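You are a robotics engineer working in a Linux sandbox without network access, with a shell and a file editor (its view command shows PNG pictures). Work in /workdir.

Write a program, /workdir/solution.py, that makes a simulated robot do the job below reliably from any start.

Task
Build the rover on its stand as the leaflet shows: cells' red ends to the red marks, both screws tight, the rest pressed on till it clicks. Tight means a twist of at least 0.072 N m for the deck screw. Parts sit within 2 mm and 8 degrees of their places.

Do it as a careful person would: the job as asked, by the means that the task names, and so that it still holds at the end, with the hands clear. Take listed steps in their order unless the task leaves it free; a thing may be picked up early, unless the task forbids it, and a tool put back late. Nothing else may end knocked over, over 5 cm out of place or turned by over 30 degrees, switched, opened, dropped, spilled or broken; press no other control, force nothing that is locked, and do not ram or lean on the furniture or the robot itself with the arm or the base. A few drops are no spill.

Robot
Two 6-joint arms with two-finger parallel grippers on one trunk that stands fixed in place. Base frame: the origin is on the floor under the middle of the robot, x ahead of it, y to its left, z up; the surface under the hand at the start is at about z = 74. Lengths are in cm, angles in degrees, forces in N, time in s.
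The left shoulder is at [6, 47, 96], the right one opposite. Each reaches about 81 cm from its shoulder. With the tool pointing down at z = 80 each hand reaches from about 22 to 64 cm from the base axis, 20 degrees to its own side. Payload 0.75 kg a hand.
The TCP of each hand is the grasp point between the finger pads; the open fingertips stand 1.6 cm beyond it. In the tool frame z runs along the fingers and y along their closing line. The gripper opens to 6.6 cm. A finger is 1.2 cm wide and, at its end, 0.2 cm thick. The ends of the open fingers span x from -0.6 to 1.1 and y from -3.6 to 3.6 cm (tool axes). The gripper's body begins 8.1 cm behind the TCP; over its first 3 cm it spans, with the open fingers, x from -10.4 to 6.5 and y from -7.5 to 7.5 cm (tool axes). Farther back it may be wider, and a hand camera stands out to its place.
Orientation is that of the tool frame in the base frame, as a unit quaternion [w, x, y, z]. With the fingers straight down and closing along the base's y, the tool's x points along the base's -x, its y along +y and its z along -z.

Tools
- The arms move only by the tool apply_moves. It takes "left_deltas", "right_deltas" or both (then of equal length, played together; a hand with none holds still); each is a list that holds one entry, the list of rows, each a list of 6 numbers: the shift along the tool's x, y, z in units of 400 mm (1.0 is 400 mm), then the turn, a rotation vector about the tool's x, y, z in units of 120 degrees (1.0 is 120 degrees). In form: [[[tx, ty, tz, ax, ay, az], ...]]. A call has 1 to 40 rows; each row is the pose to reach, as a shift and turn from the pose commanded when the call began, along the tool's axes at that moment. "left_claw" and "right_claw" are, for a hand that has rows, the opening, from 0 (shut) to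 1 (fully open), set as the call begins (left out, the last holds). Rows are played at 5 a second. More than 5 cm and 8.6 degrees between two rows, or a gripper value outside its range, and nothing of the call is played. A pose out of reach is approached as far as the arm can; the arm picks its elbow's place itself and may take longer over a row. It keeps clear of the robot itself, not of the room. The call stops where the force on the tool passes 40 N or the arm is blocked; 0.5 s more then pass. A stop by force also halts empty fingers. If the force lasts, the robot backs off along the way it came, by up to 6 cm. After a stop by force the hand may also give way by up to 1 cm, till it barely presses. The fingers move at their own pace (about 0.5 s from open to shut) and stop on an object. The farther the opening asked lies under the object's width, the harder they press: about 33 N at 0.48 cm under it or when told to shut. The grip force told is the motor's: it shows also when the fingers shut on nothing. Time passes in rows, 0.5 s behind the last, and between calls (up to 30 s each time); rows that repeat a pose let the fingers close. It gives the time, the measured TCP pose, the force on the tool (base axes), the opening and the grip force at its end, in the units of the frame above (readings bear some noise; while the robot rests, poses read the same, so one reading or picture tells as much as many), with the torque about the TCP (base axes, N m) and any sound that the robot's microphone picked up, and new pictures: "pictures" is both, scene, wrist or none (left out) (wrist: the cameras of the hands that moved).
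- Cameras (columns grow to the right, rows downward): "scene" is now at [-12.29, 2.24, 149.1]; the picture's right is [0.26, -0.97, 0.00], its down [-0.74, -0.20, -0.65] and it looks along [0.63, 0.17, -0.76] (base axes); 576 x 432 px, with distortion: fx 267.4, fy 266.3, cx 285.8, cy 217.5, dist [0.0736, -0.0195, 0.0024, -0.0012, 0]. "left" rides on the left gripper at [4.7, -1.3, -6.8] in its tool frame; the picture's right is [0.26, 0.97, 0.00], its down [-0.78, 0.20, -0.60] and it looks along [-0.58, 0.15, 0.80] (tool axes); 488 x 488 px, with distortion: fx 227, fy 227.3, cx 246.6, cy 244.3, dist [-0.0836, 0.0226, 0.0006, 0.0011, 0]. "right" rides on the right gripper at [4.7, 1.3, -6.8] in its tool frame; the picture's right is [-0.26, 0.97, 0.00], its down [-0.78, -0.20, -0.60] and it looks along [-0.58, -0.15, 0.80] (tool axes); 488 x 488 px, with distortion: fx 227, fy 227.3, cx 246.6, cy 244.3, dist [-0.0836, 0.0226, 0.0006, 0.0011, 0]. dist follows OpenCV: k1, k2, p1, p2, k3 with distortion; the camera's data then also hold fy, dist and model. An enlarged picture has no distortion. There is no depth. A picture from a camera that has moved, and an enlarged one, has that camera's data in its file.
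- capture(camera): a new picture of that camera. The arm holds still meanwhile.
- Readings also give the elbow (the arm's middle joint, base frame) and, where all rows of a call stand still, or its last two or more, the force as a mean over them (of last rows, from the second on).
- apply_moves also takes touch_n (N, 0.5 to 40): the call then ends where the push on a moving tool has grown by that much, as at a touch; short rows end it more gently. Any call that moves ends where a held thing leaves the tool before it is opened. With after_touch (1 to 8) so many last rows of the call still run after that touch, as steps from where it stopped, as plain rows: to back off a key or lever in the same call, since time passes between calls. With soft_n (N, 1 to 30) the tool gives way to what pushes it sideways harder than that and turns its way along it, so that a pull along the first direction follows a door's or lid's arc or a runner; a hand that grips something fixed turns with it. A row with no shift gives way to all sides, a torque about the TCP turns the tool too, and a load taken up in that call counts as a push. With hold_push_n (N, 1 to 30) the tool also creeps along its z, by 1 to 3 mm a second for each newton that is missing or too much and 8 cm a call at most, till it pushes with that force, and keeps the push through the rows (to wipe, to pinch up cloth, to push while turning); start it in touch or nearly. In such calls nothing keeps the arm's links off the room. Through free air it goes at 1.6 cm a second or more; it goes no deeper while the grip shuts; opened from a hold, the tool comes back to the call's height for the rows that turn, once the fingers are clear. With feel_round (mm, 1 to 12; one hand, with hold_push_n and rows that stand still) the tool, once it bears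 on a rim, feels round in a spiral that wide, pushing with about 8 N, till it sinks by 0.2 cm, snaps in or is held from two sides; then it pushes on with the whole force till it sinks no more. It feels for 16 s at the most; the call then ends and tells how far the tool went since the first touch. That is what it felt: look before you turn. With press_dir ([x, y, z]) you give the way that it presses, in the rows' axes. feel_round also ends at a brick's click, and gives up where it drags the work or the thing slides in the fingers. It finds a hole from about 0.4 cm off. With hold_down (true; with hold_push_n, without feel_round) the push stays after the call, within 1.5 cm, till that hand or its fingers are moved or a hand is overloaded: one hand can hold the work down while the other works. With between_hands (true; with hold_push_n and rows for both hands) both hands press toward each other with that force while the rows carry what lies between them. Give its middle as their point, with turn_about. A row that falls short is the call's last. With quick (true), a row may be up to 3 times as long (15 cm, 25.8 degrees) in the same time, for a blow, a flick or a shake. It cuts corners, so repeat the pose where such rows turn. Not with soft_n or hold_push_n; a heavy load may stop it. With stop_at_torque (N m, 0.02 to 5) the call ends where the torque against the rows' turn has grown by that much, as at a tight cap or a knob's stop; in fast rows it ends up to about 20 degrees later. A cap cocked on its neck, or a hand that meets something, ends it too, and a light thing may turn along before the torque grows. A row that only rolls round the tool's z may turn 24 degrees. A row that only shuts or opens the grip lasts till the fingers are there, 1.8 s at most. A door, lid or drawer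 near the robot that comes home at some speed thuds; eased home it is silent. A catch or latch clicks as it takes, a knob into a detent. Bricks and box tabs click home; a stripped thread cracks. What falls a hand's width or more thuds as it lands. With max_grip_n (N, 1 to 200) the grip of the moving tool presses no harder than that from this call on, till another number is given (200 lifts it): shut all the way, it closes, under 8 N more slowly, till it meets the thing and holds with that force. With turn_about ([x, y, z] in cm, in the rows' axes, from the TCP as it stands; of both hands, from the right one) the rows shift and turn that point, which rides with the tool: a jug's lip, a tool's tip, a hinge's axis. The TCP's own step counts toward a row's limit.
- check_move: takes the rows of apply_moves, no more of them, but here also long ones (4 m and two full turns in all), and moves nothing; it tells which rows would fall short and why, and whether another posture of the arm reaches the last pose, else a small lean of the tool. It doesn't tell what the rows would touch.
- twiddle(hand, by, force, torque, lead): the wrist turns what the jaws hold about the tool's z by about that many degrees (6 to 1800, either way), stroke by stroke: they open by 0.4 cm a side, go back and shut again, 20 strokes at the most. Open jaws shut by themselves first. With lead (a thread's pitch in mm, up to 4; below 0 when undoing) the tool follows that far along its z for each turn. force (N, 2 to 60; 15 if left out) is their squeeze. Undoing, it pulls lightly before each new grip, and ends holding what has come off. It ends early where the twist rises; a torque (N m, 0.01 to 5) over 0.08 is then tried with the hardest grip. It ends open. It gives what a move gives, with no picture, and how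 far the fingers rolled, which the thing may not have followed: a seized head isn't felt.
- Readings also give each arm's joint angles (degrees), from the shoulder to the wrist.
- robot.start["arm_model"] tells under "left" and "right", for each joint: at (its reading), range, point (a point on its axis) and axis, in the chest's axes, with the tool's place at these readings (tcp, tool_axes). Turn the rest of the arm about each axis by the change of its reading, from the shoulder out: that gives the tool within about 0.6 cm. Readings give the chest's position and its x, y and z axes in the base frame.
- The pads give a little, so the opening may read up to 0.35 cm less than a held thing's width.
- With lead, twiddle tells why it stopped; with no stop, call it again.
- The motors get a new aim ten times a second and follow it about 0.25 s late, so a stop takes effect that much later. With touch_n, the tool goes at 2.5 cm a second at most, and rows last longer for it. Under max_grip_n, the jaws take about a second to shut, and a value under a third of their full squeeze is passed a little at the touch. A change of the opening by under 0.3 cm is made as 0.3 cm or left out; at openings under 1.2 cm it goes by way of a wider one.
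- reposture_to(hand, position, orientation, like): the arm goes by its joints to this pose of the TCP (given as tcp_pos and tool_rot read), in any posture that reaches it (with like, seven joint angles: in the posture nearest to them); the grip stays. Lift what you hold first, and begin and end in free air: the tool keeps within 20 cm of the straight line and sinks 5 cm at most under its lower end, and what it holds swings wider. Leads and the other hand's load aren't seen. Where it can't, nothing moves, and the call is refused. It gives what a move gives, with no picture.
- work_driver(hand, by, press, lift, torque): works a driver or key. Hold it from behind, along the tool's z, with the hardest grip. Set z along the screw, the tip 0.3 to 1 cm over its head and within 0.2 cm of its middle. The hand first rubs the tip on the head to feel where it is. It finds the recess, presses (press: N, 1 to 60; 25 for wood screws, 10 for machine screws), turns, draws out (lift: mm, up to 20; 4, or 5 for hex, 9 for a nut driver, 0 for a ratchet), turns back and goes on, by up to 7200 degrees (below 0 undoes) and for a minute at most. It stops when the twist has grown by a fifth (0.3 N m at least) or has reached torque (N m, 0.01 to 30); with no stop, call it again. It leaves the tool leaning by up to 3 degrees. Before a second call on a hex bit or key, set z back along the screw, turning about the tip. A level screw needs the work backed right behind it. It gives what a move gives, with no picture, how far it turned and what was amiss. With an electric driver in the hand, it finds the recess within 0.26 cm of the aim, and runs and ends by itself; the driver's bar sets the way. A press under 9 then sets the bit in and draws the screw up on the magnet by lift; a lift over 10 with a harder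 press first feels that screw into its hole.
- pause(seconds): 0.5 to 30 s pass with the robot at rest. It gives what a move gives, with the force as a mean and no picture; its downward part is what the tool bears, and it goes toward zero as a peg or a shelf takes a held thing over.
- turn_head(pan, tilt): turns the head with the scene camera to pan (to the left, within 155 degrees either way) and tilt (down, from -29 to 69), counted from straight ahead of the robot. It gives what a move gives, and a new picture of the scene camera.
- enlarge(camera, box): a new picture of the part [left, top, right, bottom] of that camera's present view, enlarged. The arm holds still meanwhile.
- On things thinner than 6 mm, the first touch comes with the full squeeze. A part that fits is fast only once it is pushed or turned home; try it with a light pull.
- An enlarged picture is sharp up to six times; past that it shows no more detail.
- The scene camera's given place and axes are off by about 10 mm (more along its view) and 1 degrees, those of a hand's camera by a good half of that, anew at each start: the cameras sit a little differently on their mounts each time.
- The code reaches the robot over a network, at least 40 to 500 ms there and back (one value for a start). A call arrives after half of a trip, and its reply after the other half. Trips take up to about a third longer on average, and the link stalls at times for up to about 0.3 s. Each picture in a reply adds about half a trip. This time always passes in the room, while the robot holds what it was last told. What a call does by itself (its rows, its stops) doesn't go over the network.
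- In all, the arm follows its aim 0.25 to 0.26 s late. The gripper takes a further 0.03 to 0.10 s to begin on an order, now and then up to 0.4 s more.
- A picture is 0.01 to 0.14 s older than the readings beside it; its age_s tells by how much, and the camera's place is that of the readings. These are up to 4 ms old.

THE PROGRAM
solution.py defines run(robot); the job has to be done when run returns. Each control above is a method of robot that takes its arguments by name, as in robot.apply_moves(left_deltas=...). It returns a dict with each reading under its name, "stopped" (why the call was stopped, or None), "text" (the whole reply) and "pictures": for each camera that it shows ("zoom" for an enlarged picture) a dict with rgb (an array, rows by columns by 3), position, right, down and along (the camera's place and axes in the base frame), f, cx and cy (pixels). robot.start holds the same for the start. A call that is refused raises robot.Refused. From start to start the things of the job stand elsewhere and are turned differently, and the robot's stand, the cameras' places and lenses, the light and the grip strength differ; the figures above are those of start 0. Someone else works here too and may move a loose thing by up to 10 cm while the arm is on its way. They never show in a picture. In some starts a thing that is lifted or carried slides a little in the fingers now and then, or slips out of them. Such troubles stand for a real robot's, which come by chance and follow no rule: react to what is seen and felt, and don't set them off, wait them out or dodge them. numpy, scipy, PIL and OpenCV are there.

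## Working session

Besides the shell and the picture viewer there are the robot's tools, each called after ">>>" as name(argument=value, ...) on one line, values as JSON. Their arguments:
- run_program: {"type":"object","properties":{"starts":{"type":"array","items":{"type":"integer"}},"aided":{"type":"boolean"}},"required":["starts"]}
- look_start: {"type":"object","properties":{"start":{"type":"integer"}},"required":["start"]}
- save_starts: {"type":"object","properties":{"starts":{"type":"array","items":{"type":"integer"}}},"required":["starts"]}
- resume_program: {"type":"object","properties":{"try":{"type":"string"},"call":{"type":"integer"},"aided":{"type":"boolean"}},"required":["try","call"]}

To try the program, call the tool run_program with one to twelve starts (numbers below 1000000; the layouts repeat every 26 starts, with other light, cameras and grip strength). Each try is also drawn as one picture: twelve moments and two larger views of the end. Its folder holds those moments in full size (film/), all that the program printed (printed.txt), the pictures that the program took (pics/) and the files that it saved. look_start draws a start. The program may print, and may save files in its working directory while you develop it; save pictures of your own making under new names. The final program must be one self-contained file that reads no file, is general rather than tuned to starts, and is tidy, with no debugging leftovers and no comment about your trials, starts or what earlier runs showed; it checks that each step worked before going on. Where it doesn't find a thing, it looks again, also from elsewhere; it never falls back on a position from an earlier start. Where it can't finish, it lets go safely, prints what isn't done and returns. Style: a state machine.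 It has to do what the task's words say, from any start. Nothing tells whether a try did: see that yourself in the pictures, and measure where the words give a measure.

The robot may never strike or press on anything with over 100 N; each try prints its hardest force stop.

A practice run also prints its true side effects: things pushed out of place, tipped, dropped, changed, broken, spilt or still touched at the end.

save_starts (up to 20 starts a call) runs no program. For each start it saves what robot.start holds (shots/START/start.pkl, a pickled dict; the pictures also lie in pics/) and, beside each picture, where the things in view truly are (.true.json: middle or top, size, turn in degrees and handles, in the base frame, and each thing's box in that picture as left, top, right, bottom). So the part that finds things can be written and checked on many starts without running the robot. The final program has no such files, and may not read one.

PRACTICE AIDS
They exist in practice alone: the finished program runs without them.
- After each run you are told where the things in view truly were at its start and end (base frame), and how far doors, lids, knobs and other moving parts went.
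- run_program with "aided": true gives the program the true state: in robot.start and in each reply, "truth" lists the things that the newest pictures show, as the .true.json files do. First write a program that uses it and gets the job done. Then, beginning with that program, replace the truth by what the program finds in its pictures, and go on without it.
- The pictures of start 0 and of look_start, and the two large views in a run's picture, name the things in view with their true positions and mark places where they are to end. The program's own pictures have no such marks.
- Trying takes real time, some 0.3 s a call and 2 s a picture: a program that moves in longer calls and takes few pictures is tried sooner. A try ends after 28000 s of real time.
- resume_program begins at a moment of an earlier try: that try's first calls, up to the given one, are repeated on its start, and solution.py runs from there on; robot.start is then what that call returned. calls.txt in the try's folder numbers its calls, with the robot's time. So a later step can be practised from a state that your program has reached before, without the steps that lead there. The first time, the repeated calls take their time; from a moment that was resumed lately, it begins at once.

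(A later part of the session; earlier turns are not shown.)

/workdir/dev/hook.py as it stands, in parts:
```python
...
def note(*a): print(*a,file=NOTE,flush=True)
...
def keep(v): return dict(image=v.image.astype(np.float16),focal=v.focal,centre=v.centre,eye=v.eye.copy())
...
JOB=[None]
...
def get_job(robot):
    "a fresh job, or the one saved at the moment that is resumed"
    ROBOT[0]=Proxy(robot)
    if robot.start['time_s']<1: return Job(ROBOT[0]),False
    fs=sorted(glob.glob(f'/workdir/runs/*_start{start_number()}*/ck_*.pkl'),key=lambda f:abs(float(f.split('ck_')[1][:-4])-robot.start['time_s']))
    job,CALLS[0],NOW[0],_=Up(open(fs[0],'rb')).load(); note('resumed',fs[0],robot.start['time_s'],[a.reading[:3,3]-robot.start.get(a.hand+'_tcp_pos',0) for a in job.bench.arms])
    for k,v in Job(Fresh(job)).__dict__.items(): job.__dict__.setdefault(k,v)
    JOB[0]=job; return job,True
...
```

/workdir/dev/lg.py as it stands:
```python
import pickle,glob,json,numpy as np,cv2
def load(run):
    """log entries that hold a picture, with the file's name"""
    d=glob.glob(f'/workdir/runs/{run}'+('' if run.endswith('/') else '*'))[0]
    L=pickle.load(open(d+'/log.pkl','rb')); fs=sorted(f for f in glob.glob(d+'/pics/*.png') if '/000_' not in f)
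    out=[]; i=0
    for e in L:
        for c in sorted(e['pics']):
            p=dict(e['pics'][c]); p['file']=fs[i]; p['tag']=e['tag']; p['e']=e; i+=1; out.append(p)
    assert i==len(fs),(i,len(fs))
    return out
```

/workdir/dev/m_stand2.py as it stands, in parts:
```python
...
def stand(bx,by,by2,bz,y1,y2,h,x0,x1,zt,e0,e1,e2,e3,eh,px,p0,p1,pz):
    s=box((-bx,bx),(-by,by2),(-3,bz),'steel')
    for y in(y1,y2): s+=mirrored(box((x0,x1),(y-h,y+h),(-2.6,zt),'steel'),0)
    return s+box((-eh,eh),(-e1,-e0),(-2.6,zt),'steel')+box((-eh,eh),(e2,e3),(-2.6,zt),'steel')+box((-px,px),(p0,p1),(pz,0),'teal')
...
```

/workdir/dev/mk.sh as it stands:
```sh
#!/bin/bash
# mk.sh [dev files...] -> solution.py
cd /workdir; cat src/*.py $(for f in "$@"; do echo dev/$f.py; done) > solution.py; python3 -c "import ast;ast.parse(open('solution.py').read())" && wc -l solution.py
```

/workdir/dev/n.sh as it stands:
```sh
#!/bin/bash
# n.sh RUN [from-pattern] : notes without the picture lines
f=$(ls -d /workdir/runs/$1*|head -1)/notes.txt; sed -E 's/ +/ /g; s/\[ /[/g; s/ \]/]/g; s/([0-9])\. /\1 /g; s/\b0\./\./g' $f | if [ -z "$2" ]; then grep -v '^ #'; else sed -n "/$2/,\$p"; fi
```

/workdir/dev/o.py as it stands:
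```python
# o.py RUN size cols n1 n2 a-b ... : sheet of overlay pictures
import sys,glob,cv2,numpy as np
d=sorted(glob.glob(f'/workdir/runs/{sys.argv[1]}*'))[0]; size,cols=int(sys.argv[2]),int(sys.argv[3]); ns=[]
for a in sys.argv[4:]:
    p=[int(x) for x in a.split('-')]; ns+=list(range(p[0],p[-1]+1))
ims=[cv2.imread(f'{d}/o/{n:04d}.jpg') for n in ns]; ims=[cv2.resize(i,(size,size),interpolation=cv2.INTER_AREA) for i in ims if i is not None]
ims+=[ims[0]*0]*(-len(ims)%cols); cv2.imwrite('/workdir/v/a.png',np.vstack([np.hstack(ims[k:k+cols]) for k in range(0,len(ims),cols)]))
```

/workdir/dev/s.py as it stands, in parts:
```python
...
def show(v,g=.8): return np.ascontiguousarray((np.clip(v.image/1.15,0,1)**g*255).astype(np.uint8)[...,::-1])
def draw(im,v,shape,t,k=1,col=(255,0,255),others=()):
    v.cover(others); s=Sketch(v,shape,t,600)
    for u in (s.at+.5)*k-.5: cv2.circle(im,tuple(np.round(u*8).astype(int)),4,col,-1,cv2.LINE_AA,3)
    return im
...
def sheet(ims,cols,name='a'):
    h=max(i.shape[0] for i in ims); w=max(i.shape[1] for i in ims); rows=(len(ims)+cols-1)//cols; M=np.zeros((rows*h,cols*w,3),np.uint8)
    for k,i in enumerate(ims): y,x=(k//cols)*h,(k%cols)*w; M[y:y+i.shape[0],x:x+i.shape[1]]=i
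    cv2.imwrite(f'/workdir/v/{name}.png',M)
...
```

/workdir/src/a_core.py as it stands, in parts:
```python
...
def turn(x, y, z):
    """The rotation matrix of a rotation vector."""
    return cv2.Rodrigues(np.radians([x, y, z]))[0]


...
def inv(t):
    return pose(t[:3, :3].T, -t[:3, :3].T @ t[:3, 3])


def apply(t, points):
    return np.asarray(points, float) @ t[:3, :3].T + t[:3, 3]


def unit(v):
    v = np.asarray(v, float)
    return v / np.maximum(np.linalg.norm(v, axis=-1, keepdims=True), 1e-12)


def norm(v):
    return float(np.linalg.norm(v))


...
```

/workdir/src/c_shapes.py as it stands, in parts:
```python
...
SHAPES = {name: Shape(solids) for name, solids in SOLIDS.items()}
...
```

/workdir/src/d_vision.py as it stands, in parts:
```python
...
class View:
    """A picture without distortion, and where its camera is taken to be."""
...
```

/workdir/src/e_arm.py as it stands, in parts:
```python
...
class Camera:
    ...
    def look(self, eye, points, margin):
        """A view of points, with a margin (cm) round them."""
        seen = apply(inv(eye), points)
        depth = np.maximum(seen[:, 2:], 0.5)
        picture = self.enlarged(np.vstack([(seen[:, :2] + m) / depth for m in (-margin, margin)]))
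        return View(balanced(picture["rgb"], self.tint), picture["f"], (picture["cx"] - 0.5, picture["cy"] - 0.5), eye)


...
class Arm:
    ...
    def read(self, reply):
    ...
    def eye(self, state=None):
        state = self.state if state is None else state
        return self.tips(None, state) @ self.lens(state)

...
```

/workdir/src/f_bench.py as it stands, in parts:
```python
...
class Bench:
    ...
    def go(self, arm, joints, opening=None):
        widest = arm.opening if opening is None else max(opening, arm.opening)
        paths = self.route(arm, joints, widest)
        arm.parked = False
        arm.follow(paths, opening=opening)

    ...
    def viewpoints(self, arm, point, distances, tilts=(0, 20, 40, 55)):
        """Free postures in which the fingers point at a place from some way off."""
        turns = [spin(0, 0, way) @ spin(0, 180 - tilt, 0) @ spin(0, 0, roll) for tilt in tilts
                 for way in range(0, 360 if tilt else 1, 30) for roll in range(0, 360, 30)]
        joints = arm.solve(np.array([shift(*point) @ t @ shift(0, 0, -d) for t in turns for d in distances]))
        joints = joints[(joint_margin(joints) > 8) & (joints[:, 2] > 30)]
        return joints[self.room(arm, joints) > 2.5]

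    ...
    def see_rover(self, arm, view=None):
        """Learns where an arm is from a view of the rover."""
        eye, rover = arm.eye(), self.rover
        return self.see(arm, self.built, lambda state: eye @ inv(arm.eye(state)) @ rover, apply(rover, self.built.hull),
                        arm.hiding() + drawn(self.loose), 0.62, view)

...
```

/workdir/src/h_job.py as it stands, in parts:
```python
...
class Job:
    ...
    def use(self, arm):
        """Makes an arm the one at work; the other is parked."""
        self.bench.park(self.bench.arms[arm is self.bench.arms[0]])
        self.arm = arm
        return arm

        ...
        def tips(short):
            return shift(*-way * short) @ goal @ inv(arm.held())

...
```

>>> run_program(starts=[0,3,4])

```text
start 0: the program ran to its end; ended at 560 s after 295 calls; force stops 0; side effects: none; picture: runs/019_start0/film.png
truly, at the start (base frame, cm): gear motor middle [32.2, 27.4, 75.1], turned -171.0 degrees; gear motor middle [39.6, 2.3, 75.1], turned 159.0 degrees; battery cell middle [41.0, 26.0, 74.9], turned -168.0 degrees; battery cell middle [50.4, 44.7, 74.9], turned 89.0 degrees; rover deck middle [43.3, -8.3, 76.0], turned -85.0 degrees; motor clip middle [28.3, 0.4, 74.6], turned 22.0 degrees; motor clip middle [51.9, 8.1, 74.6], turned -146.0 degrees; front bumper middle [44.9, 46.8, 74.8], turned -106.0 degrees; deck screw middle [22.5, -2.2, 74.3], turned -131.0 degrees; deck screw middle [28.7, -6.8, 74.3], turned -122.0 degrees; rover controller middle [44.0, 36.2, 74.8], turned -58.0 degrees; motor shield middle [61.7, 41.8, 74.9], turned -172.0 degrees; sonar sensor middle [51.5, 15.6, 74.7], turned 140.0 degrees; lamp dome middle [52.3, -22.1, 74.6], turned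 103.0 degrees; lamp dome middle [56.0, -12.6, 74.6], turned 141.0 degrees; rover antenna middle [36.9, 51.7, 74.8], turned -56.0 degrees
truly, at the end (base frame, cm): gear motor middle [32.2, 27.4, 75.1], turned -171.0 degrees; gear motor middle [39.6, 2.3, 75.1], turned 159.0 degrees; battery cell middle [41.0, 26.0, 74.9], turned -168.0 degrees; battery cell middle [50.4, 44.7, 74.9], turned 89.0 degrees; rover deck middle [37.7, 13.7, 81.1], turned -88.0 degrees; motor clip middle [28.3, 0.4, 74.6], turned 22.0 degrees; motor clip middle [51.9, 8.1, 74.6], turned -146.0 degrees; front bumper middle [44.9, 46.8, 74.8], turned -106.0 degrees; deck screw middle [44.2, 12.8, 81.3], turned -68.0 degrees; rover controller middle [44.0, 36.2, 74.8], turned -58.0 degrees; motor shield middle [61.7, 41.8, 74.9], turned -172.0 degrees; sonar sensor middle [51.5, 15.6, 74.7], turned 140.0 degrees; lamp dome middle [52.3, -22.1, 74.6], turned 103.0 degrees; lamp dome middle [56.0, -12.6, 74.6], turned 141.0 degrees; rover antenna middle [36.9, 51.7, 74.8], turned -56.0 degrees; rover wheel middle [50.0, 26.0, 77.0], turned -176.0 degrees
pick: the grip on the screw is 0.0 cm wide, not 0.9
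carry: the left arm was stopped: stopped in row 11 (left hand): the held thing left the tool; the commanded pose is now the measured one
pick: the grip on the screw is 0.0 cm wide, not 0.9
carry: the screw does not stay put in the fingers
check: the screw is not in its place

start 3: the program ran to its end; ended at 673 s after 294 calls; force stops 0; side effects: rover bumper is still touched; picture: runs/019_start3/film.png
truly, at the start (base frame, cm): gear motor middle [35.0, -3.4, 75.1], turned 161.0 degrees; gear motor middle [35.8, -15.5, 75.1], turned -177.0 degrees; battery cell middle [35.3, 15.3, 74.9], turned -166.0 degrees; battery cell middle [63.8, 29.5, 74.9], turned 37.0 degrees; rover deck middle [48.9, -27.1, 75.7], turned -90.0 degrees; motor clip middle [54.9, 25.3, 74.6], turned -140.0 degrees; motor clip middle [44.9, -18.6, 74.6], turned 54.0 degrees; front bumper middle [54.4, 16.6, 74.8], turned 31.0 degrees; deck screw middle [35.3, -32.8, 74.4], turned -46.0 degrees; deck screw middle [31.1, -21.3, 74.3], turned -120.0 degrees; rover controller middle [36.6, 28.5, 74.8], turned 150.0 degrees; motor shield middle [48.0, 31.0, 74.9], turned -137.0 degrees; sonar sensor middle [64.9, 16.5, 74.7], turned 67.0 degrees; lamp dome middle [51.6, -14.9, 74.6], turned -34.0 degrees; lamp dome middle [47.8, -37.7, 74.6], turned 23.0 degrees; rover antenna middle [61.5, 1.4, 74.8], turned -41.0 degrees
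truly, at the end (base frame, cm): gear motor middle [34.2, -3.4, 75.1], turned 158.0 degrees; gear motor middle [50.3, -9.0, 77.9], turned 165.0 degrees; battery cell middle [35.3, 15.3, 74.9], turned -166.0 degrees; battery cell middle [63.8, 29.5, 74.9], turned 37.0 degrees; rover deck middle [48.9, -27.1, 75.7], turned -90.0 degrees; motor clip middle [54.9, 25.3, 74.6], turned -140.0 degrees; motor clip middle [48.8, -7.8, 78.3], turned 75.0 degrees; front bumper middle [31.5, -50.8, 111.4], turned -180.0 degrees; deck screw middle [35.3, -32.8, 74.4], turned -46.0 degrees; deck screw middle [31.1, -21.3, 74.3], turned -120.0 degrees; rover controller middle [36.6, 28.5, 74.8], turned 150.0 degrees; motor shield middle [48.0, 31.0, 74.9], turned -137.0 degrees; sonar sensor middle [64.9, 16.5, 74.7], turned 67.0 degrees; lamp dome middle [51.6, -14.9, 74.6], turned -34.0 degrees; lamp dome middle [47.8, -37.7, 74.6], turned 23.0 degrees; rover antenna middle [61.5, 1.4, 74.8], turned -41.0 degrees
check: the bumper is not in its place
insert: the bumper does not go into its place
carry: there is no way to bring the bumper to its place
carry: there is no way to bring the bumper to its place
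carry: there is no way to bring the bumper to its place
carry: there is no way to bring the bumper to its place

start 4: the program crashed; ended at 290 s after 154 calls; force stops 1, the hardest at 40 N; side effects: none; picture: runs/019_start4/film.png
truly, at the start (base frame, cm): gear motor middle [40.6, 26.4, 75.1], turned -176.0 degrees; gear motor middle [47.2, 1.3, 75.1], turned -165.0 degrees; battery cell middle [33.9, 38.2, 74.9], turned -11.0 degrees; battery cell middle [33.1, 30.6, 74.9], turned -103.0 degrees; rover deck middle [45.8, -7.6, 76.0], turned -82.0 degrees; motor clip middle [53.8, 25.3, 74.6], turned 168.0 degrees; motor clip middle [35.5, 12.5, 74.6], turned -74.0 degrees; front bumper middle [59.8, 49.2, 74.8], turned 137.0 degrees; deck screw middle [35.2, -21.3, 74.4], turned 2.0 degrees; deck screw middle [59.3, -9.2, 74.3], turned -61.0 degrees; rover controller middle [33.5, 46.2, 74.8], turned 1.0 degrees; motor shield middle [64.9, 32.6, 74.9], turned 72.0 degrees; sonar sensor middle [61.7, 24.9, 74.7], turned 97.0 degrees; lamp dome middle [61.9, -2.1, 74.6], turned 1.0 degrees; rover antenna middle [34.9, 21.1, 74.8], turned -156.0 degrees; rover wheel middle [53.3, 31.9, 77.0], turned 171.0 degrees
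truly, at the end (base frame, cm): gear motor middle [40.6, 26.4, 75.1], turned -176.0 degrees; gear motor middle [47.2, 1.3, 75.1], turned -165.0 degrees; battery cell middle [33.9, 38.2, 74.9], turned -11.0 degrees; battery cell middle [33.1, 30.6, 74.9], turned -103.0 degrees; rover deck middle [47.8, 14.0, 80.8], turned -90.0 degrees; motor clip middle [53.8, 25.3, 74.6], turned 168.0 degrees; motor clip middle [35.5, 12.5, 74.6], turned -74.0 degrees; front bumper middle [59.8, 49.2, 74.8], turned 137.0 degrees; deck screw middle [35.2, -21.3, 74.4], turned 2.0 degrees; deck screw middle [59.3, -9.2, 74.3], turned -61.0 degrees; rover controller middle [33.5, 46.2, 74.8], turned 1.0 degrees; motor shield middle [64.9, 32.6, 74.9], turned 72.0 degrees; sonar sensor middle [61.7, 24.9, 74.7], turned 97.0 degrees; rover antenna middle [34.9, 21.1, 74.8], turned -156.0 degrees; rover wheel middle [53.3, 31.9, 77.0], turned 171.0 degrees; rover wheel middle [65.0, 5.0, 77.0], turned -179.0 degrees
poke: the left arm was stopped: stopped in row 5 (left hand): the force on the tool passed its limit at 40 N (the readings are from after the stop); the commanded pose is now the measured one
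Traceback (most recent call last):
  File "solution.py", line 2162, in g
    try: return f(self,*a)
                ~^^^^^^^^^
  File "solution.py", line 1916, in choose
    self.plan = best_plan(bench, [part for part in parts if part.perched] or parts, seat, self.shunned)
                ~~~~~~~~~^^^^^^^^^^^^^^^^^^^^^^^^^^^^^^^^^^^^^^^^^^^^^^^^^^^^^^^^^^^^^^^^^^^^^^^^^^^^^^
  File "solution.py", line 1786, in best_plan
    best = min((Plan(bench, part, seat, False, shunned) for part in parts), key=lambda plan: plan.cost)
ValueError: min() iterable argument is empty
Traceback (most recent call last):
  File "solution.py", line 2231, in run
    job.todo=[SEATS[k] for k in pick]; job.run()
                                       ~~~~~~~^^
  File "solution.py", line 1830, in run
    state = state()
  File "solution.py", line 2162, in g
    try: return f(self,*a)
                ~^^^^^^^^^
  File "solution.py", line 1916, in choose
    self.plan = best_plan(bench, [part for part in parts if part.perched] or parts, seat, self.shunned)
                ~~~~~~~~~^^^^^^^^^^^^^^^^^^^^^^^^^^^^^^^^^^^^^^^^^^^^^^^^^^^^^^^^^^^^^^^^^^^^^^^^^^^^^^
  File "solution.py", line 1786, in best_plan
    best = min((Plan(bench, part, seat, False, shunned) for part in parts), key=lambda plan: plan.cost)
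ValueError: min() iterable argument is empty
```

```bash
cd /workdir && for s in 0 3 4; do echo == $s; dev/n.sh 019_start$s | grep -v '^choose\|^survey\|^calib\|reposture_to$' | cut -c1-260; done
```

```text
== 0
CK call 90
pick t157 w71 deck left cost 8.2 direct True tilt 40>40 w5.79 at [41.66 -9.56 76.03]
carry t183 w78 deck
insert t188 w81 deck
 R above: m [5 8 111] .3 F [-3 7 2] 
 R 0: m [-2 -5 -1] .1 F [-1 1 10] s [-4 0 6] [0 0 0] #48
 R 8: m [2 -4 -2] .3 F [-1 3 13] 
 R 14: m [2 -3 -3] .3 F [0 0 22] 
 R 20: m [2 -3 -5] .4 F [-1 1 28] 
 R 26: m [3 -1 -6] .4 F [-1 0 34] s [-1 3 6] [0 0 0] #50
check t217 w96 deck
 check False (.89, array([.02, .01, .04, -.13, -.14, -.07]))
poke t217 w97 deck
 P 8 [2 4 -10] F [4 -5 17] 
 P 14 [1 4 -10] F [3 -2 18] 
 P 20 [0 4 -12] F [3 -3 26] 
 P 26 [0 4 -13] F [2 -2 32] 
CK call 130
hunt t242 w105 screw
CK call 152
pick t268 w118 screw left cost 3.6 direct True tilt 20>60 w0.9 at [27.18 -7.78 74.36]
 !! Trouble('the grip on the screw is .0 cm wide, not .9')
recover t288 w123 screw
CK call 163
pick t295 w126 screw left cost 3.7 direct True tilt 20>60 w0.9 at [28.1 -8.33 74.36]
carry t312 w131 screw
 > 176 apply_moves heard: thud | stopped in row 11 (left hand): the held thing left the tool; the commanded pose is now the measured one
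 !! Trouble('the left arm was stopped: stopped in row 11 (left hand): the held thing left the tool; the commanded pose is now the measured one')
recover t316 w133 screw
CK call 177
hunt t317 w134 screw
CK call 181
pick t322 w137 screw left cost 4.0 direct True tilt 20>60 w0.9 at [20.97 -3.22 74.36]
 !! Trouble('the grip on the screw is .0 cm wide, not .9')
recover t344 w143 screw
CK call 194
hunt t351 w145 screw
CK call 200
pick t356 w149 screw right cost 8.1 direct True tilt 40>40 w0.9 at [21.04 -3.75 74.36]
carry t384 w156 screw
insert t391 w160 screw
 R above: m [6 -1 111] .2 F [-2 -10 4] 
 R 0: m [19 -1 -44] .5 F [2 4 3] s [-11 9 -61] [1 0 0] #83
check t410 w169 screw
 check False (.77, array([.06, -.02, -.19, 4.56, -.47, -.16]))
CK call 224
pick t410 w169 screw right cost 4.1 direct True tilt 20>60 w0.9 at [31.51 -5.61 74.36]
carry t431 w176 screw
 !! Trouble('the screw does not stay put in the fingers')
recover t447 w185 screw
carry t449 w186 screw
insert t457 w191 screw
 R above: m [-5 1 112] .3 F [5 8 -7] 
 R 0: m [-13 15 43] .5 F [-1 -1 10] s [-58 15 -92] [-1 -6 -2] #106
 > 260 apply_moves the right tool went since the first touch: [.69, -.77, -.52] | stopped in row 3 (right hand): it sank and bears again, or is held from two sides; the commanded pose is now the measured one
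 R feel: m [60 80 -4] 1.3 F [0 0 -2] s [86 -25 -48] [1 -2 1] #108
check t492 w210 screw
 check False (.59, array([.73, -.2 , -.17, 2.65, -2.58, -.3]))
 !! Trouble('the screw is not in its place')
recover t492 w211 screw
CK call 267
pick t506 w214 screw left cost .0 direct True tilt 8>0 w0.9 at [42.88 11.3 81.33]
carry t526 w221 screw
insert t529 w224 screw
 R above: m [-6 -3 100] .1 F [0 0 -6] 
 R 0: m [-7 13 12] .4 F [-2 2 7] s [-3 -15 -53] [-4 7 -3] #124
check t552 w237 screw
 check False (.83, array([-.14, -.01, .18, 1.63, -1.07, -.29]))
CK call 294
finish t552 w239 
== 3
CK call 89
pick t177 w70 motor right cost .0 direct True tilt 10>10 w1.87 at [37.83 -16.91 75.12]
carry t198 w76 motor
insert t203 w79 motor
 R above: m [-1 0 117] .4 F [-2 -3 3] 
 R 0: m [-9 10 -5] .3 F [5 4 9] s [-2 0 -4] [0 1 -1] #47
check t221 w87 motor
 check False (.57, array([-0 , .07, -.08, -.59, -.24, .02]))
CK call 110
pick t221 w88 clip right cost 5.0 direct True tilt 30>60 w3.4 at [46.8 -20.12 74.6]
carry t240 w97 clip
insert t248 w101 clip
 R above: m [1 -5 258] .0 F [-1 0 3] 
 R 0: m [-2 3 11] .3 F [-2 -2 9] s [-6 8 -11] [-7 -2 -1] #59
 R 8: m [-4 5 8] .1 F [1 1 14] 
 > 131 apply_moves heard: snap
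 R 14: m [0 4 1] .3 F [2 2 21] snap s [-1 1 1] [1 0 0] #61
check t276 w115 clip
 check True (.87, array([-.03, .05, .02, 1.33, .65, .02]))
CK call 136
pick t276 w117 wheel right cost .6 direct True tilt 19>10 w5.2 at [61.44 -18.66 76.59]
carry t305 w125 wheel
insert t309 w128 wheel
 R above: m [137 -2 1] .2 F [-15 -9 2] 
 R 0: m [0 10 4] .3 F [7 1 -4] s [9 7 -4] [-2 1 0] #73
 R 8: m [-4 14 10] .3 F [6 -4 -4] 
 > 161 apply_moves heard: snap
 R 14: m [-18 14 11] .7 F [12 -6 -3] snap s [-3 4 -6] [-1 3 -1] #75
check t340 w143 wheel
 check True (.81, array([-.06, .11, -.19, -1.28, 4.8 , 1.32]))
CK call 166
pick t340 w145 bumper left cost 7.1 direct True tilt 20>20 w0.625 at [56.64 14.89 74.8]
carry t366 w152 bumper
insert t373 w156 bumper
 R above: m [-9 -7 111] .5 F [0 0 -5] 
 R 0: m [9 -19 26] .3 F [-6 7 7] s [-5 -15 -5] [3 2 2] #87
 R 8: m [4 -34 -5] .6 F [-1 -1 13] 
 R 14: m [-7 -69 -70] 1.3 F [-6 4 16] 
 R 20: m [-12 -102 -126] 2.1 F [-8 3 18] 
 R 26: m [-22 -117 -155] 2.5 F [-5 2 22] s [-90 -86 -75] [5 4 -4] #89
check t408 w172 bumper
 check False (.36, array([-.24, -.41, .03, 7.02, 2.25, -.98]))
 !! Trouble('the bumper is not in its place')
recover t408 w174 bumper
CK call 200
hunt t418 w177 bumper
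CK call 206
pick t425 w182 bumper right cost 20.2 direct False tilt 50>40 w1.4 at [40.14 -7.85 75.14]
carry t454 w190 bumper
set_down t462 w194 bumper
CK call 223
pick t473 w198 bumper right cost 4.9 direct True tilt 10>10 w0.625 at [40.07 -19.92 74.8]
carry t494 w204 bumper
insert t502 w209 bumper
 R above: m [2 9 76] .1 F [5 5 6] 
 R 0: m [-14 17 74] .4 F [2 0 36] s [115 -44 42] [1 4 1] #113
 > 245 apply_moves the right tool went since the first touch: [-.97, .91, .0]
 R feel: m [-97 -86 74] 3.0 F [1 1 1] s [-76 -66 45] [4 -5 -1] #115
 R above: m [-18 3 145] .5 F [-4 -4 10] 
 R 0: m [-54 20 89] 1.4 F [0 5 20] s [-17 86 -43] [3 6 -1] #123
 > 260 apply_moves the right tool went since the first touch: [-.02, -.09, -.23]
 R feel: m [-38 13 66] .5 F [-1 -1 -2] s [26 -27 28] [0 2 0] #125
 R above: m [2 -1 126] .1 F [2 4 2] 
 R 0: m [25 17 74] .5 F [3 6 21] s [112 58 77] [-7 1 1] #133
 > 275 apply_moves the right tool went since the first touch: [.05, -.06, .03]
 R feel: m [32 20 73] 1.7 F [-4 -4 0] s [20 27 74] [-5 4 2] #135
 !! Trouble('the bumper does not go into its place')
recover t633 w283 bumper
carry t643 w285 bumper
 !! Trouble('there is no way to bring the bumper to its place')
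recover t655 w293 bumper
carry t659 w293 bumper
 !! Trouble('there is no way to bring the bumper to its place')
recover t659 w296 bumper
carry t662 w296 bumper
 !! Trouble('there is no way to bring the bumper to its place')
recover t662 w299 bumper
carry t666 w299 bumper
 !! Trouble('there is no way to bring the bumper to its place')
finish t666 w302 bumper
== 4
CK call 90
pick t160 w71 deck right cost 6.2 direct False tilt 30>30 w5.79 at [46.41 -5.1 76.01]
carry t175 w75 deck
set_down t188 w81 deck
CK call 106
pick t198 w85 deck left cost .0 direct True tilt 10>10 w5.79 at [35.98 .15 74.89]
carry t227 w95 deck
insert t233 w98 deck
 R above: m [-7 -9 96] .3 F [12 -8 -3] 
 R 0: m [-3 -7 -5] .3 F [-1 1 6] s [-3 0 7] [0 0 0] #50
 R 8: m [-1 -5 -9] .3 F [3 -3 15] 
 R 14: m [-2 -4 -12] .3 F [3 -3 21] 
 R 20: m [-2 -4 -15] .3 F [-5 2 28] 
 R 26: m [-3 -3 -18] .3 F [-6 1 33] s [-3 0 6] [0 0 0] #52
check t263 w112 deck
 check False (.91, array([-.01, -.02, -0 , -.07, .38, .03]))
poke t263 w112 deck
 P 8 [-5 -5 36] F [-11 8 17] 
 P 14 [-4 -4 34] F [-3 1 24] 
 P 20 [-3 -4 34] F [-6 5 30] 
 > 151 apply_moves stopped in row 5 (left hand): the force on the tool passed its limit at 40 N (the readings are from after the stop); the commanded pose is now the measured one
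 !! Trouble('the left arm was stopped: stopped in row 5 (left hand): the force on the tool passed its limit at 40 N (the readings are from after the stop); the commanded pose is now the measured one')
recover t285 w122 deck
CK call 154
 !! ValueError('min() iterable argument is empty')
```

```bash
cd /workdir && dev/n.sh 019_start0 'pick t268' | grep '#' | head -64 | awk '{printf "%s %s %s; ", $1,$2,$3}'; python3 dev/o.py 019_start0 220 6 59 60 63 64 65 69 70 77 78 79 80 83 85 87 104 106 108 111 121 124 126 127 ; cp v/a.png v/b.png; python3 dev/o.py 019_start3 330 4 84-91
```

```text
#60 screw .65; #61 screw .66; #62 screw .61; #63 screw .65; #64 screw .63; #65 screw .64; #66 screw .65; #67 screw .84; #68 screw -1.00; #69 screw .68; #70 screw .50; #71 screw .61; #72 screw .44; #73 screw .81; #74 screw .52; #75 screw .63; #76 screw .66; #77 screw .64; #78 screw .64; #79 screw .65; #80 screw .68; #81 built .82; #82 built .81; #83 screw .69; #84 built .80; R 0: m; #85 built .84; #86 screw .77; #87 screw .57; #88 screw .48; #89 screw .75; #90 screw .75; #91 screw .63; #92 screw .62; #93 screw .80; #94 screw .70; #95 screw .70; #96 screw .74; #97 screw .74; #98 screw .75; #99 screw .76; #100 screw .66; #101 screw .68; #102 screw .67; #103 screw .69; #104 built .79; #105 built .82; #106 screw .66; #107 built .86; R 0: m; #108 screw .72; #109 built .21; R feel: m; #110 built .53; #111 built .54; #112 screw .59; #113 screw .63; #114 screw .73; #115 screw .75; #116 screw .67; #117 screw .68; #118 screw .55; #119 screw .59; #120 built .32; 
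```

View /workdir/v/b.png

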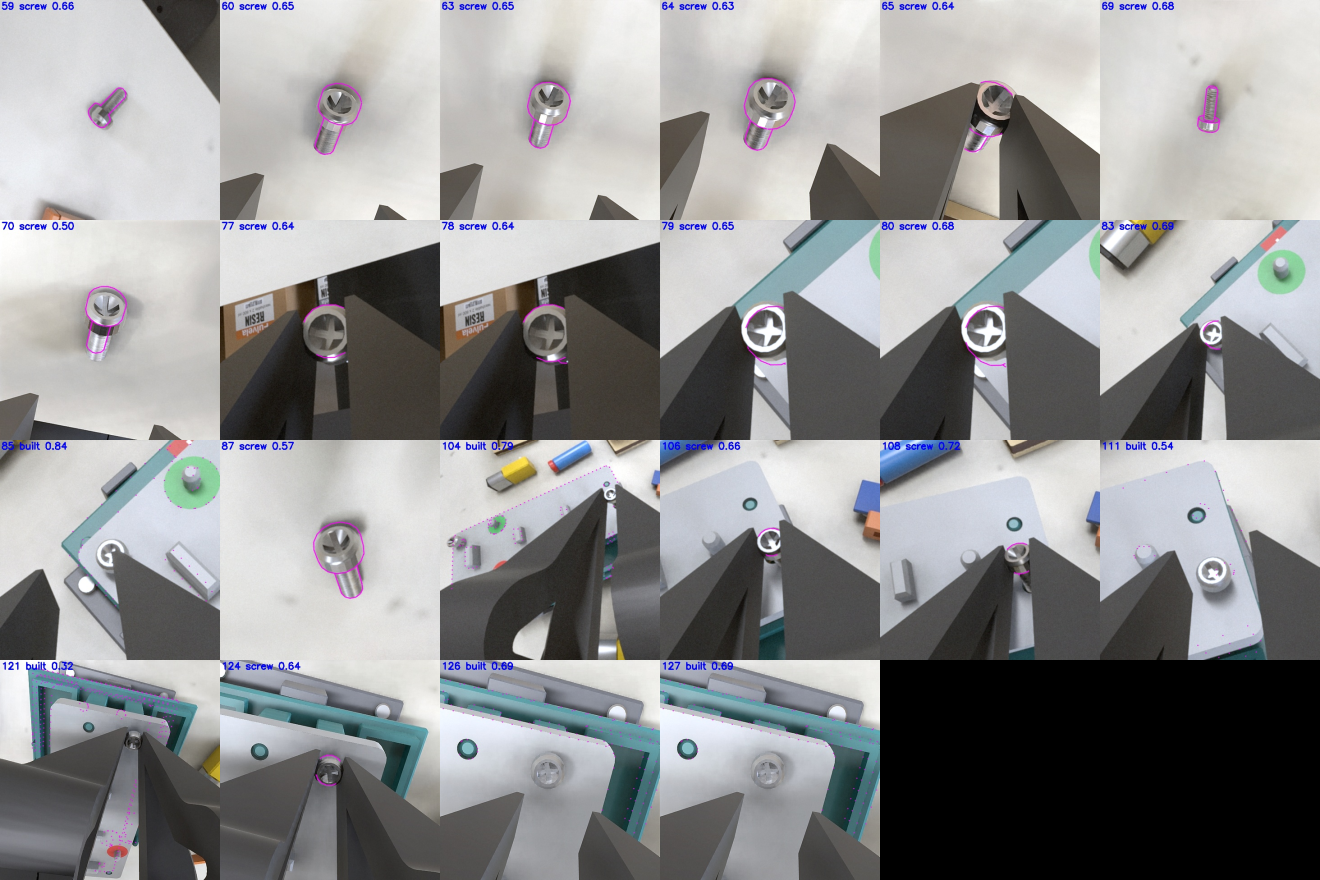

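View /workdir/v/a.png

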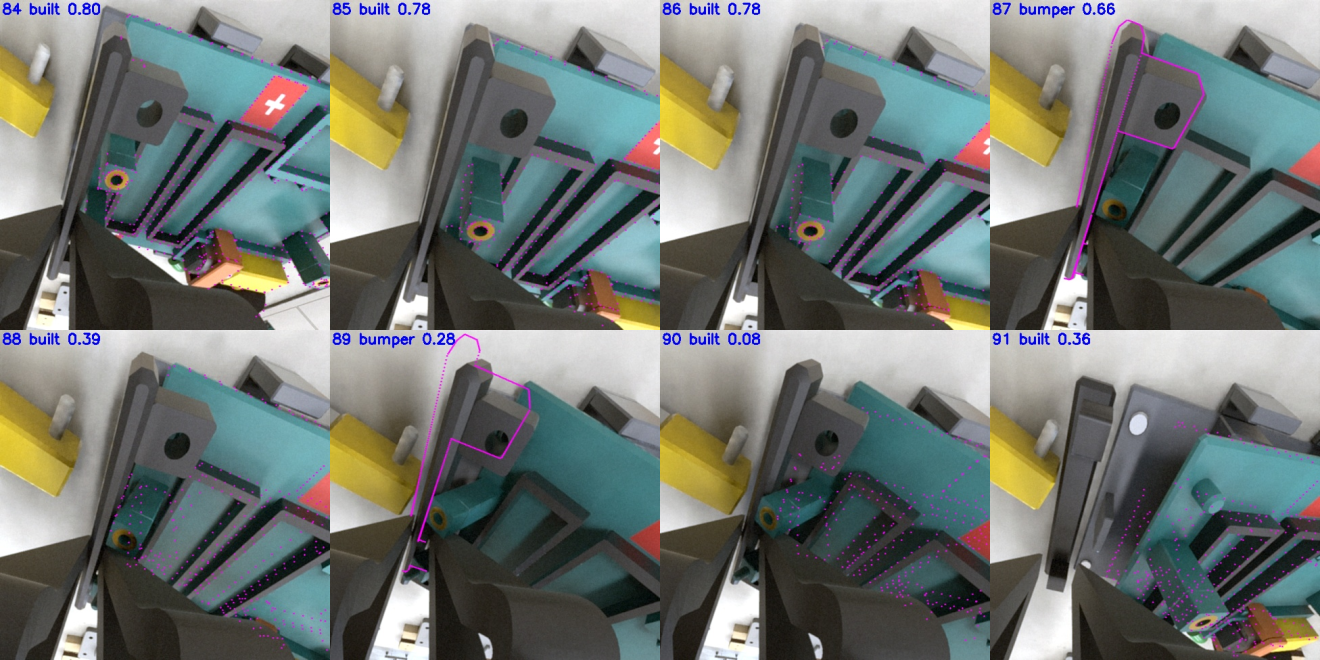

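```bash
cd /workdir && cat > dev/e10.py <<'EOF'
def run(robot):
    job,resumed=get_job(robot); b=job.bench; R=b.rover; out=[]
    for az in (0,60,120,180,240,300):
        want=R[:3,:3]@turn(0,0,az)@unit([1,0,.2]); best=(9,)
        for arm in b.arms:
            J=b.viewpoints(arm,apply(R,(0,0,0)),(10,14,18),(30,40,50,60))
            if not len(J): continue
            eyes=unit((arm.tips(J)@arm.mount)[:,:3,3]-R[:3,3]); c=np.linalg.norm((eyes-want)*[1,1,3],axis=1)
            if c.min()<best[0]: best=(c.min(),arm,J[c.argmin()])
        arm=job.use(best[1]); b.go(arm,best[2]); JOB[0]=job; f=b.see_rover(arm)
        v=arm.camera.look(arm.eye(),apply(R,SHAPES['stand'].hull),.3); out.append(dict(keep(v),rover=R)); note(az,best[0],apply(inv(R),arm.eye()[:3,3]),f and f.score)
    pickle.dump(out,open('stand.pkl','wb'))
EOF
dev/mk.sh hook e10
```

```text
2239 solution.py
```

>>> resume_program(try="019_start3", call=89)

```text
start 3: the program ran to its end; ended at 235 s after 20 calls; force stops 0; side effects: none; picture: runs/020_start3/film.png
truly, at the start (base frame, cm): gear motor middle [35.0, -3.4, 75.1], turned 161.0 degrees; gear motor middle [35.8, -15.5, 75.1], turned -177.0 degrees; battery cell middle [35.3, 15.3, 74.9], turned -166.0 degrees; battery cell middle [63.8, 29.5, 74.9], turned 37.0 degrees; rover deck middle [48.9, -27.1, 75.7], turned -90.0 degrees; motor clip middle [54.9, 25.3, 74.6], turned -140.0 degrees; motor clip middle [44.9, -18.6, 74.6], turned 54.0 degrees; front bumper middle [54.4, 16.6, 74.8], turned 31.0 degrees; deck screw middle [35.3, -32.8, 74.4], turned -46.0 degrees; deck screw middle [31.1, -21.3, 74.3], turned -120.0 degrees; rover controller middle [36.6, 28.5, 74.8], turned 150.0 degrees; motor shield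 middle [48.0, 31.0, 74.9], turned -137.0 degrees; sonar sensor middle [64.9, 16.5, 74.7], turned 67.0 degrees; lamp dome middle [51.6, -14.9, 74.6], turned -34.0 degrees; lamp dome middle [47.8, -37.7, 74.6], turned 23.0 degrees; rover antenna middle [61.5, 1.4, 74.8], turned -41.0 degrees
truly, at the end (base frame, cm): gear motor middle [35.0, -3.4, 75.1], turned 161.0 degrees; gear motor middle [35.8, -15.5, 75.1], turned -177.0 degrees; battery cell middle [35.3, 15.3, 74.9], turned -166.0 degrees; battery cell middle [63.8, 29.5, 74.9], turned 37.0 degrees; rover deck middle [48.9, -27.1, 75.7], turned -90.0 degrees; motor clip middle [54.9, 25.3, 74.6], turned -140.0 degrees; motor clip middle [44.9, -18.6, 74.6], turned 54.0 degrees; front bumper middle [54.4, 16.6, 74.8], turned 31.0 degrees; deck screw middle [31.1, -21.3, 74.3], turned -120.0 degrees; rover controller middle [36.6, 28.5, 74.8], turned 150.0 degrees; motor shield middle [48.0, 31.0, 74.9], turned -137.0 degrees; sonar sensor middle [64.9, 16.5, 74.7], turned 67.0 degrees; lamp dome middle [51.6, -14.9, 74.6], turned -34.0 degrees; lamp dome middle [47.8, -37.7, 74.6], turned 23.0 degrees; rover antenna middle [61.5, 1.4, 74.8], turned -41.0 degrees; rover wheel middle [50.7, 4.0, 77.0], turned -174.0 degrees
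```

```bash
cd /workdir && dev/n.sh 020_start3; cat > dev/t14.py <<'EOF'
exec(open('/workdir/dev/s.py').read())
ims=[]
for d in pickle.load(open('/workdir/runs/020_start3/stand.pkl','rb')):
    v=View(d['image'].astype(np.float32),d['focal'],d['centre'],d['eye']); R=d['rover']
    ims.append(draw(show(v,.55),v,SHAPES['stand'],R,others=[(SHAPES['chassis'],R)]))
sheet(ims,3)
EOF
python3 dev/t14.py
```

```text
resumed /workdir/runs/019_start3/ck_177.1.pkl 177.7 [array([.21, -.06, -.58]), array([.01, .01, .01])]
0 .2545394380905433 [18.42 -1.24 5.07] .7385991701377346
60 .9352173835921744 [18.5 1.15 4.91] .7910036124913684
120 .9687911174163225 [-18.51 1.51 6.09] .7388245527396663
180 .27022194186573295 [-18.44 1.44 5.86] .7435770962130939
240 .3849391206598247 [-12.11 -18.33 7.85] .7122003290502822
300 .3719721338339675 [12.26 -18.45 6.97] .6977980881553955
```

View /workdir/v/a.png

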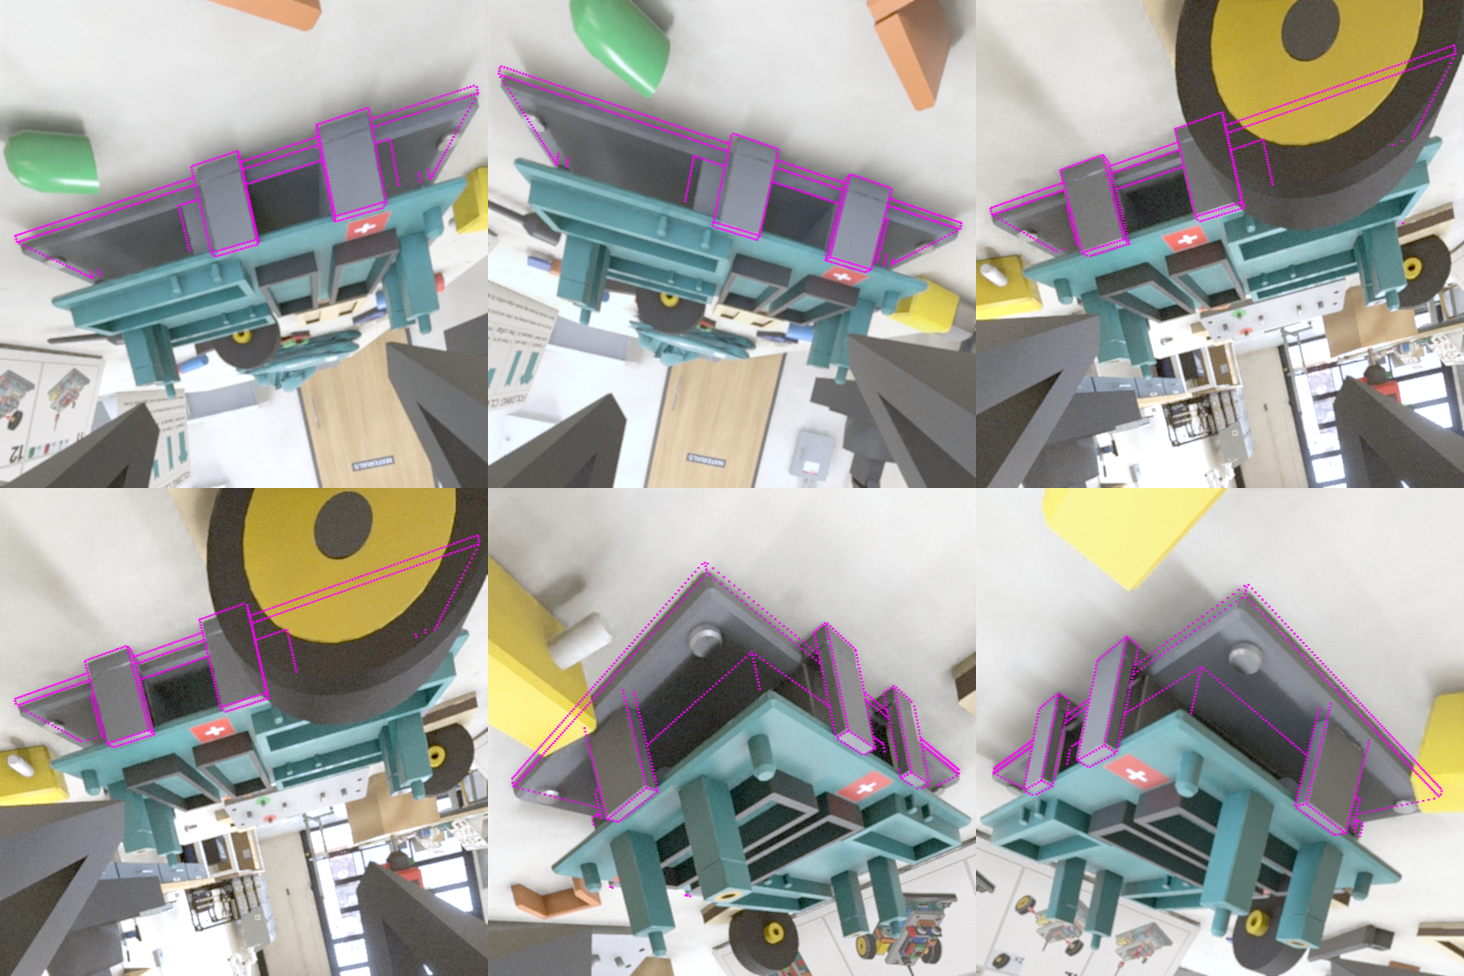

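```bash
cd /workdir && dev/n.sh 019_start4 'insert t233' | grep -v '^ R\|>' | cut -c1-150 | head -20;  dev/n.sh 019_start0 'carry t384' | grep -v '>' | cut -c1-150 | head -16; python3 dev/o.py 019_start4 330 4 54-57
```

```text
insert t233 w98 deck
 #48 built .86 sh0.09 [-.15 .04 -.14 .79 -.29 .1] n7 r0.7 .1s
 #49 built .86 sh0.11 [.01 -.04 -.04 .64 -.27 .13] n7 r0.6 .1s
 #50 deck .92 sh0.97 [-0 -0 -0 -0 -0 .02] n1 r0.8 .1s
 #51 built .88 sh0.16 [-.06 -0 -.12 .03 -.28 -.3] n1 r0.8 .1s
 #52 deck .92 sh0.97 [-0 -0 .04 .09 .16 .04] n1 r0.8 .1s
 #53 built .88 sh0.16 [-.01 -0 -.21 .03 -.37 -.25] n1 r0.8 .1s
check t263 w112 deck
 #54 built .86 sh0.27 [-.06 .04 -.1 .06 -.25 -.24] n7 r0.7 .1s
 #55 deck .91 sh1.00 [-.02 .01 -0 .38 .08 .03] n1 r0.7 .1s
 check False (.91, array([-.01, -.02, -0 , -.07, .38, .03]))
poke t263 w112 deck
 #56 built .86 sh0.81 [.08 -.02 .05 -.1 -.39 -.02] n7 r0.7 .2s
 P 8 [-5 -5 36] F [-11 8 17] 
 P 14 [-4 -4 34] F [-3 1 24] 
 P 20 [-3 -4 34] F [-6 5 30] 
 !! Trouble('the left arm was stopped: stopped in row 5 (left hand): the force on the tool passed its limit at 40 N (the readings are from after the s
recover t285 w122 deck
CK call 154
choose t290 w123 deck
carry t384 w156 screw
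 #77 screw .64 sh0.62 [-.84 .5 -.36 -1.63 -8.08 -1.28] n7 r0.9 .1s
 #78 screw .64 sh0.61 [-.63 .38 -.06 3.31 9.09 -1.11] n25 r0.9 .1s
 #79 screw .65 sh0.49 [-.03 -.06 -.26 -1.14 1.46 .25] n7 r0.9 .1s
 #80 screw .68 sh0.50 [-.04 -.1 -.18 -2.37 2.52 .23] n25 r0.9 .1s
insert t391 w160 screw
 #81 built .82 sh0.75 [-.08 .01 .09 .14 .16 -.48] n7 r0.7 .2s
 #82 built .81 sh0.10 [-.01 -.03 .02 -.56 .14 .07] n7 r0.6 .1s
 R above: m [6 -1 111] .2 F [-2 -10 4] 
 #83 screw .69 sh0.51 [.1 .09 -.12 .2 -3.07 1.67] n1 r0.8 .1s
 #84 built .80 sh0.14 [.09 -.04 .25 -.11 -1.78 1.5] n1 r0.8 .1s
 R 0: m [19 -1 -44] .5 F [2 4 3] s [-11 9 -61] [1 0 0] #83
check t410 w169 screw
 #85 built .84 sh0.13 [.06 .02 .15 -.26 -1.73 1.32] n7 r0.7 .2s
 #86 screw .77 sh0.65 [.01 -.06 -.19 -.56 -4.55 -.16] n1 r0.7 .1s
 check False (.77, array([.06, -.02, -.19, 4.56, -.47, -.16]))[ WARN:0@0.016] global loadsave.cpp:275 findDecoder imread_('/workdir/runs/019_start4/o/0057.jpg'): can't open/read file: check file path/integrity
```

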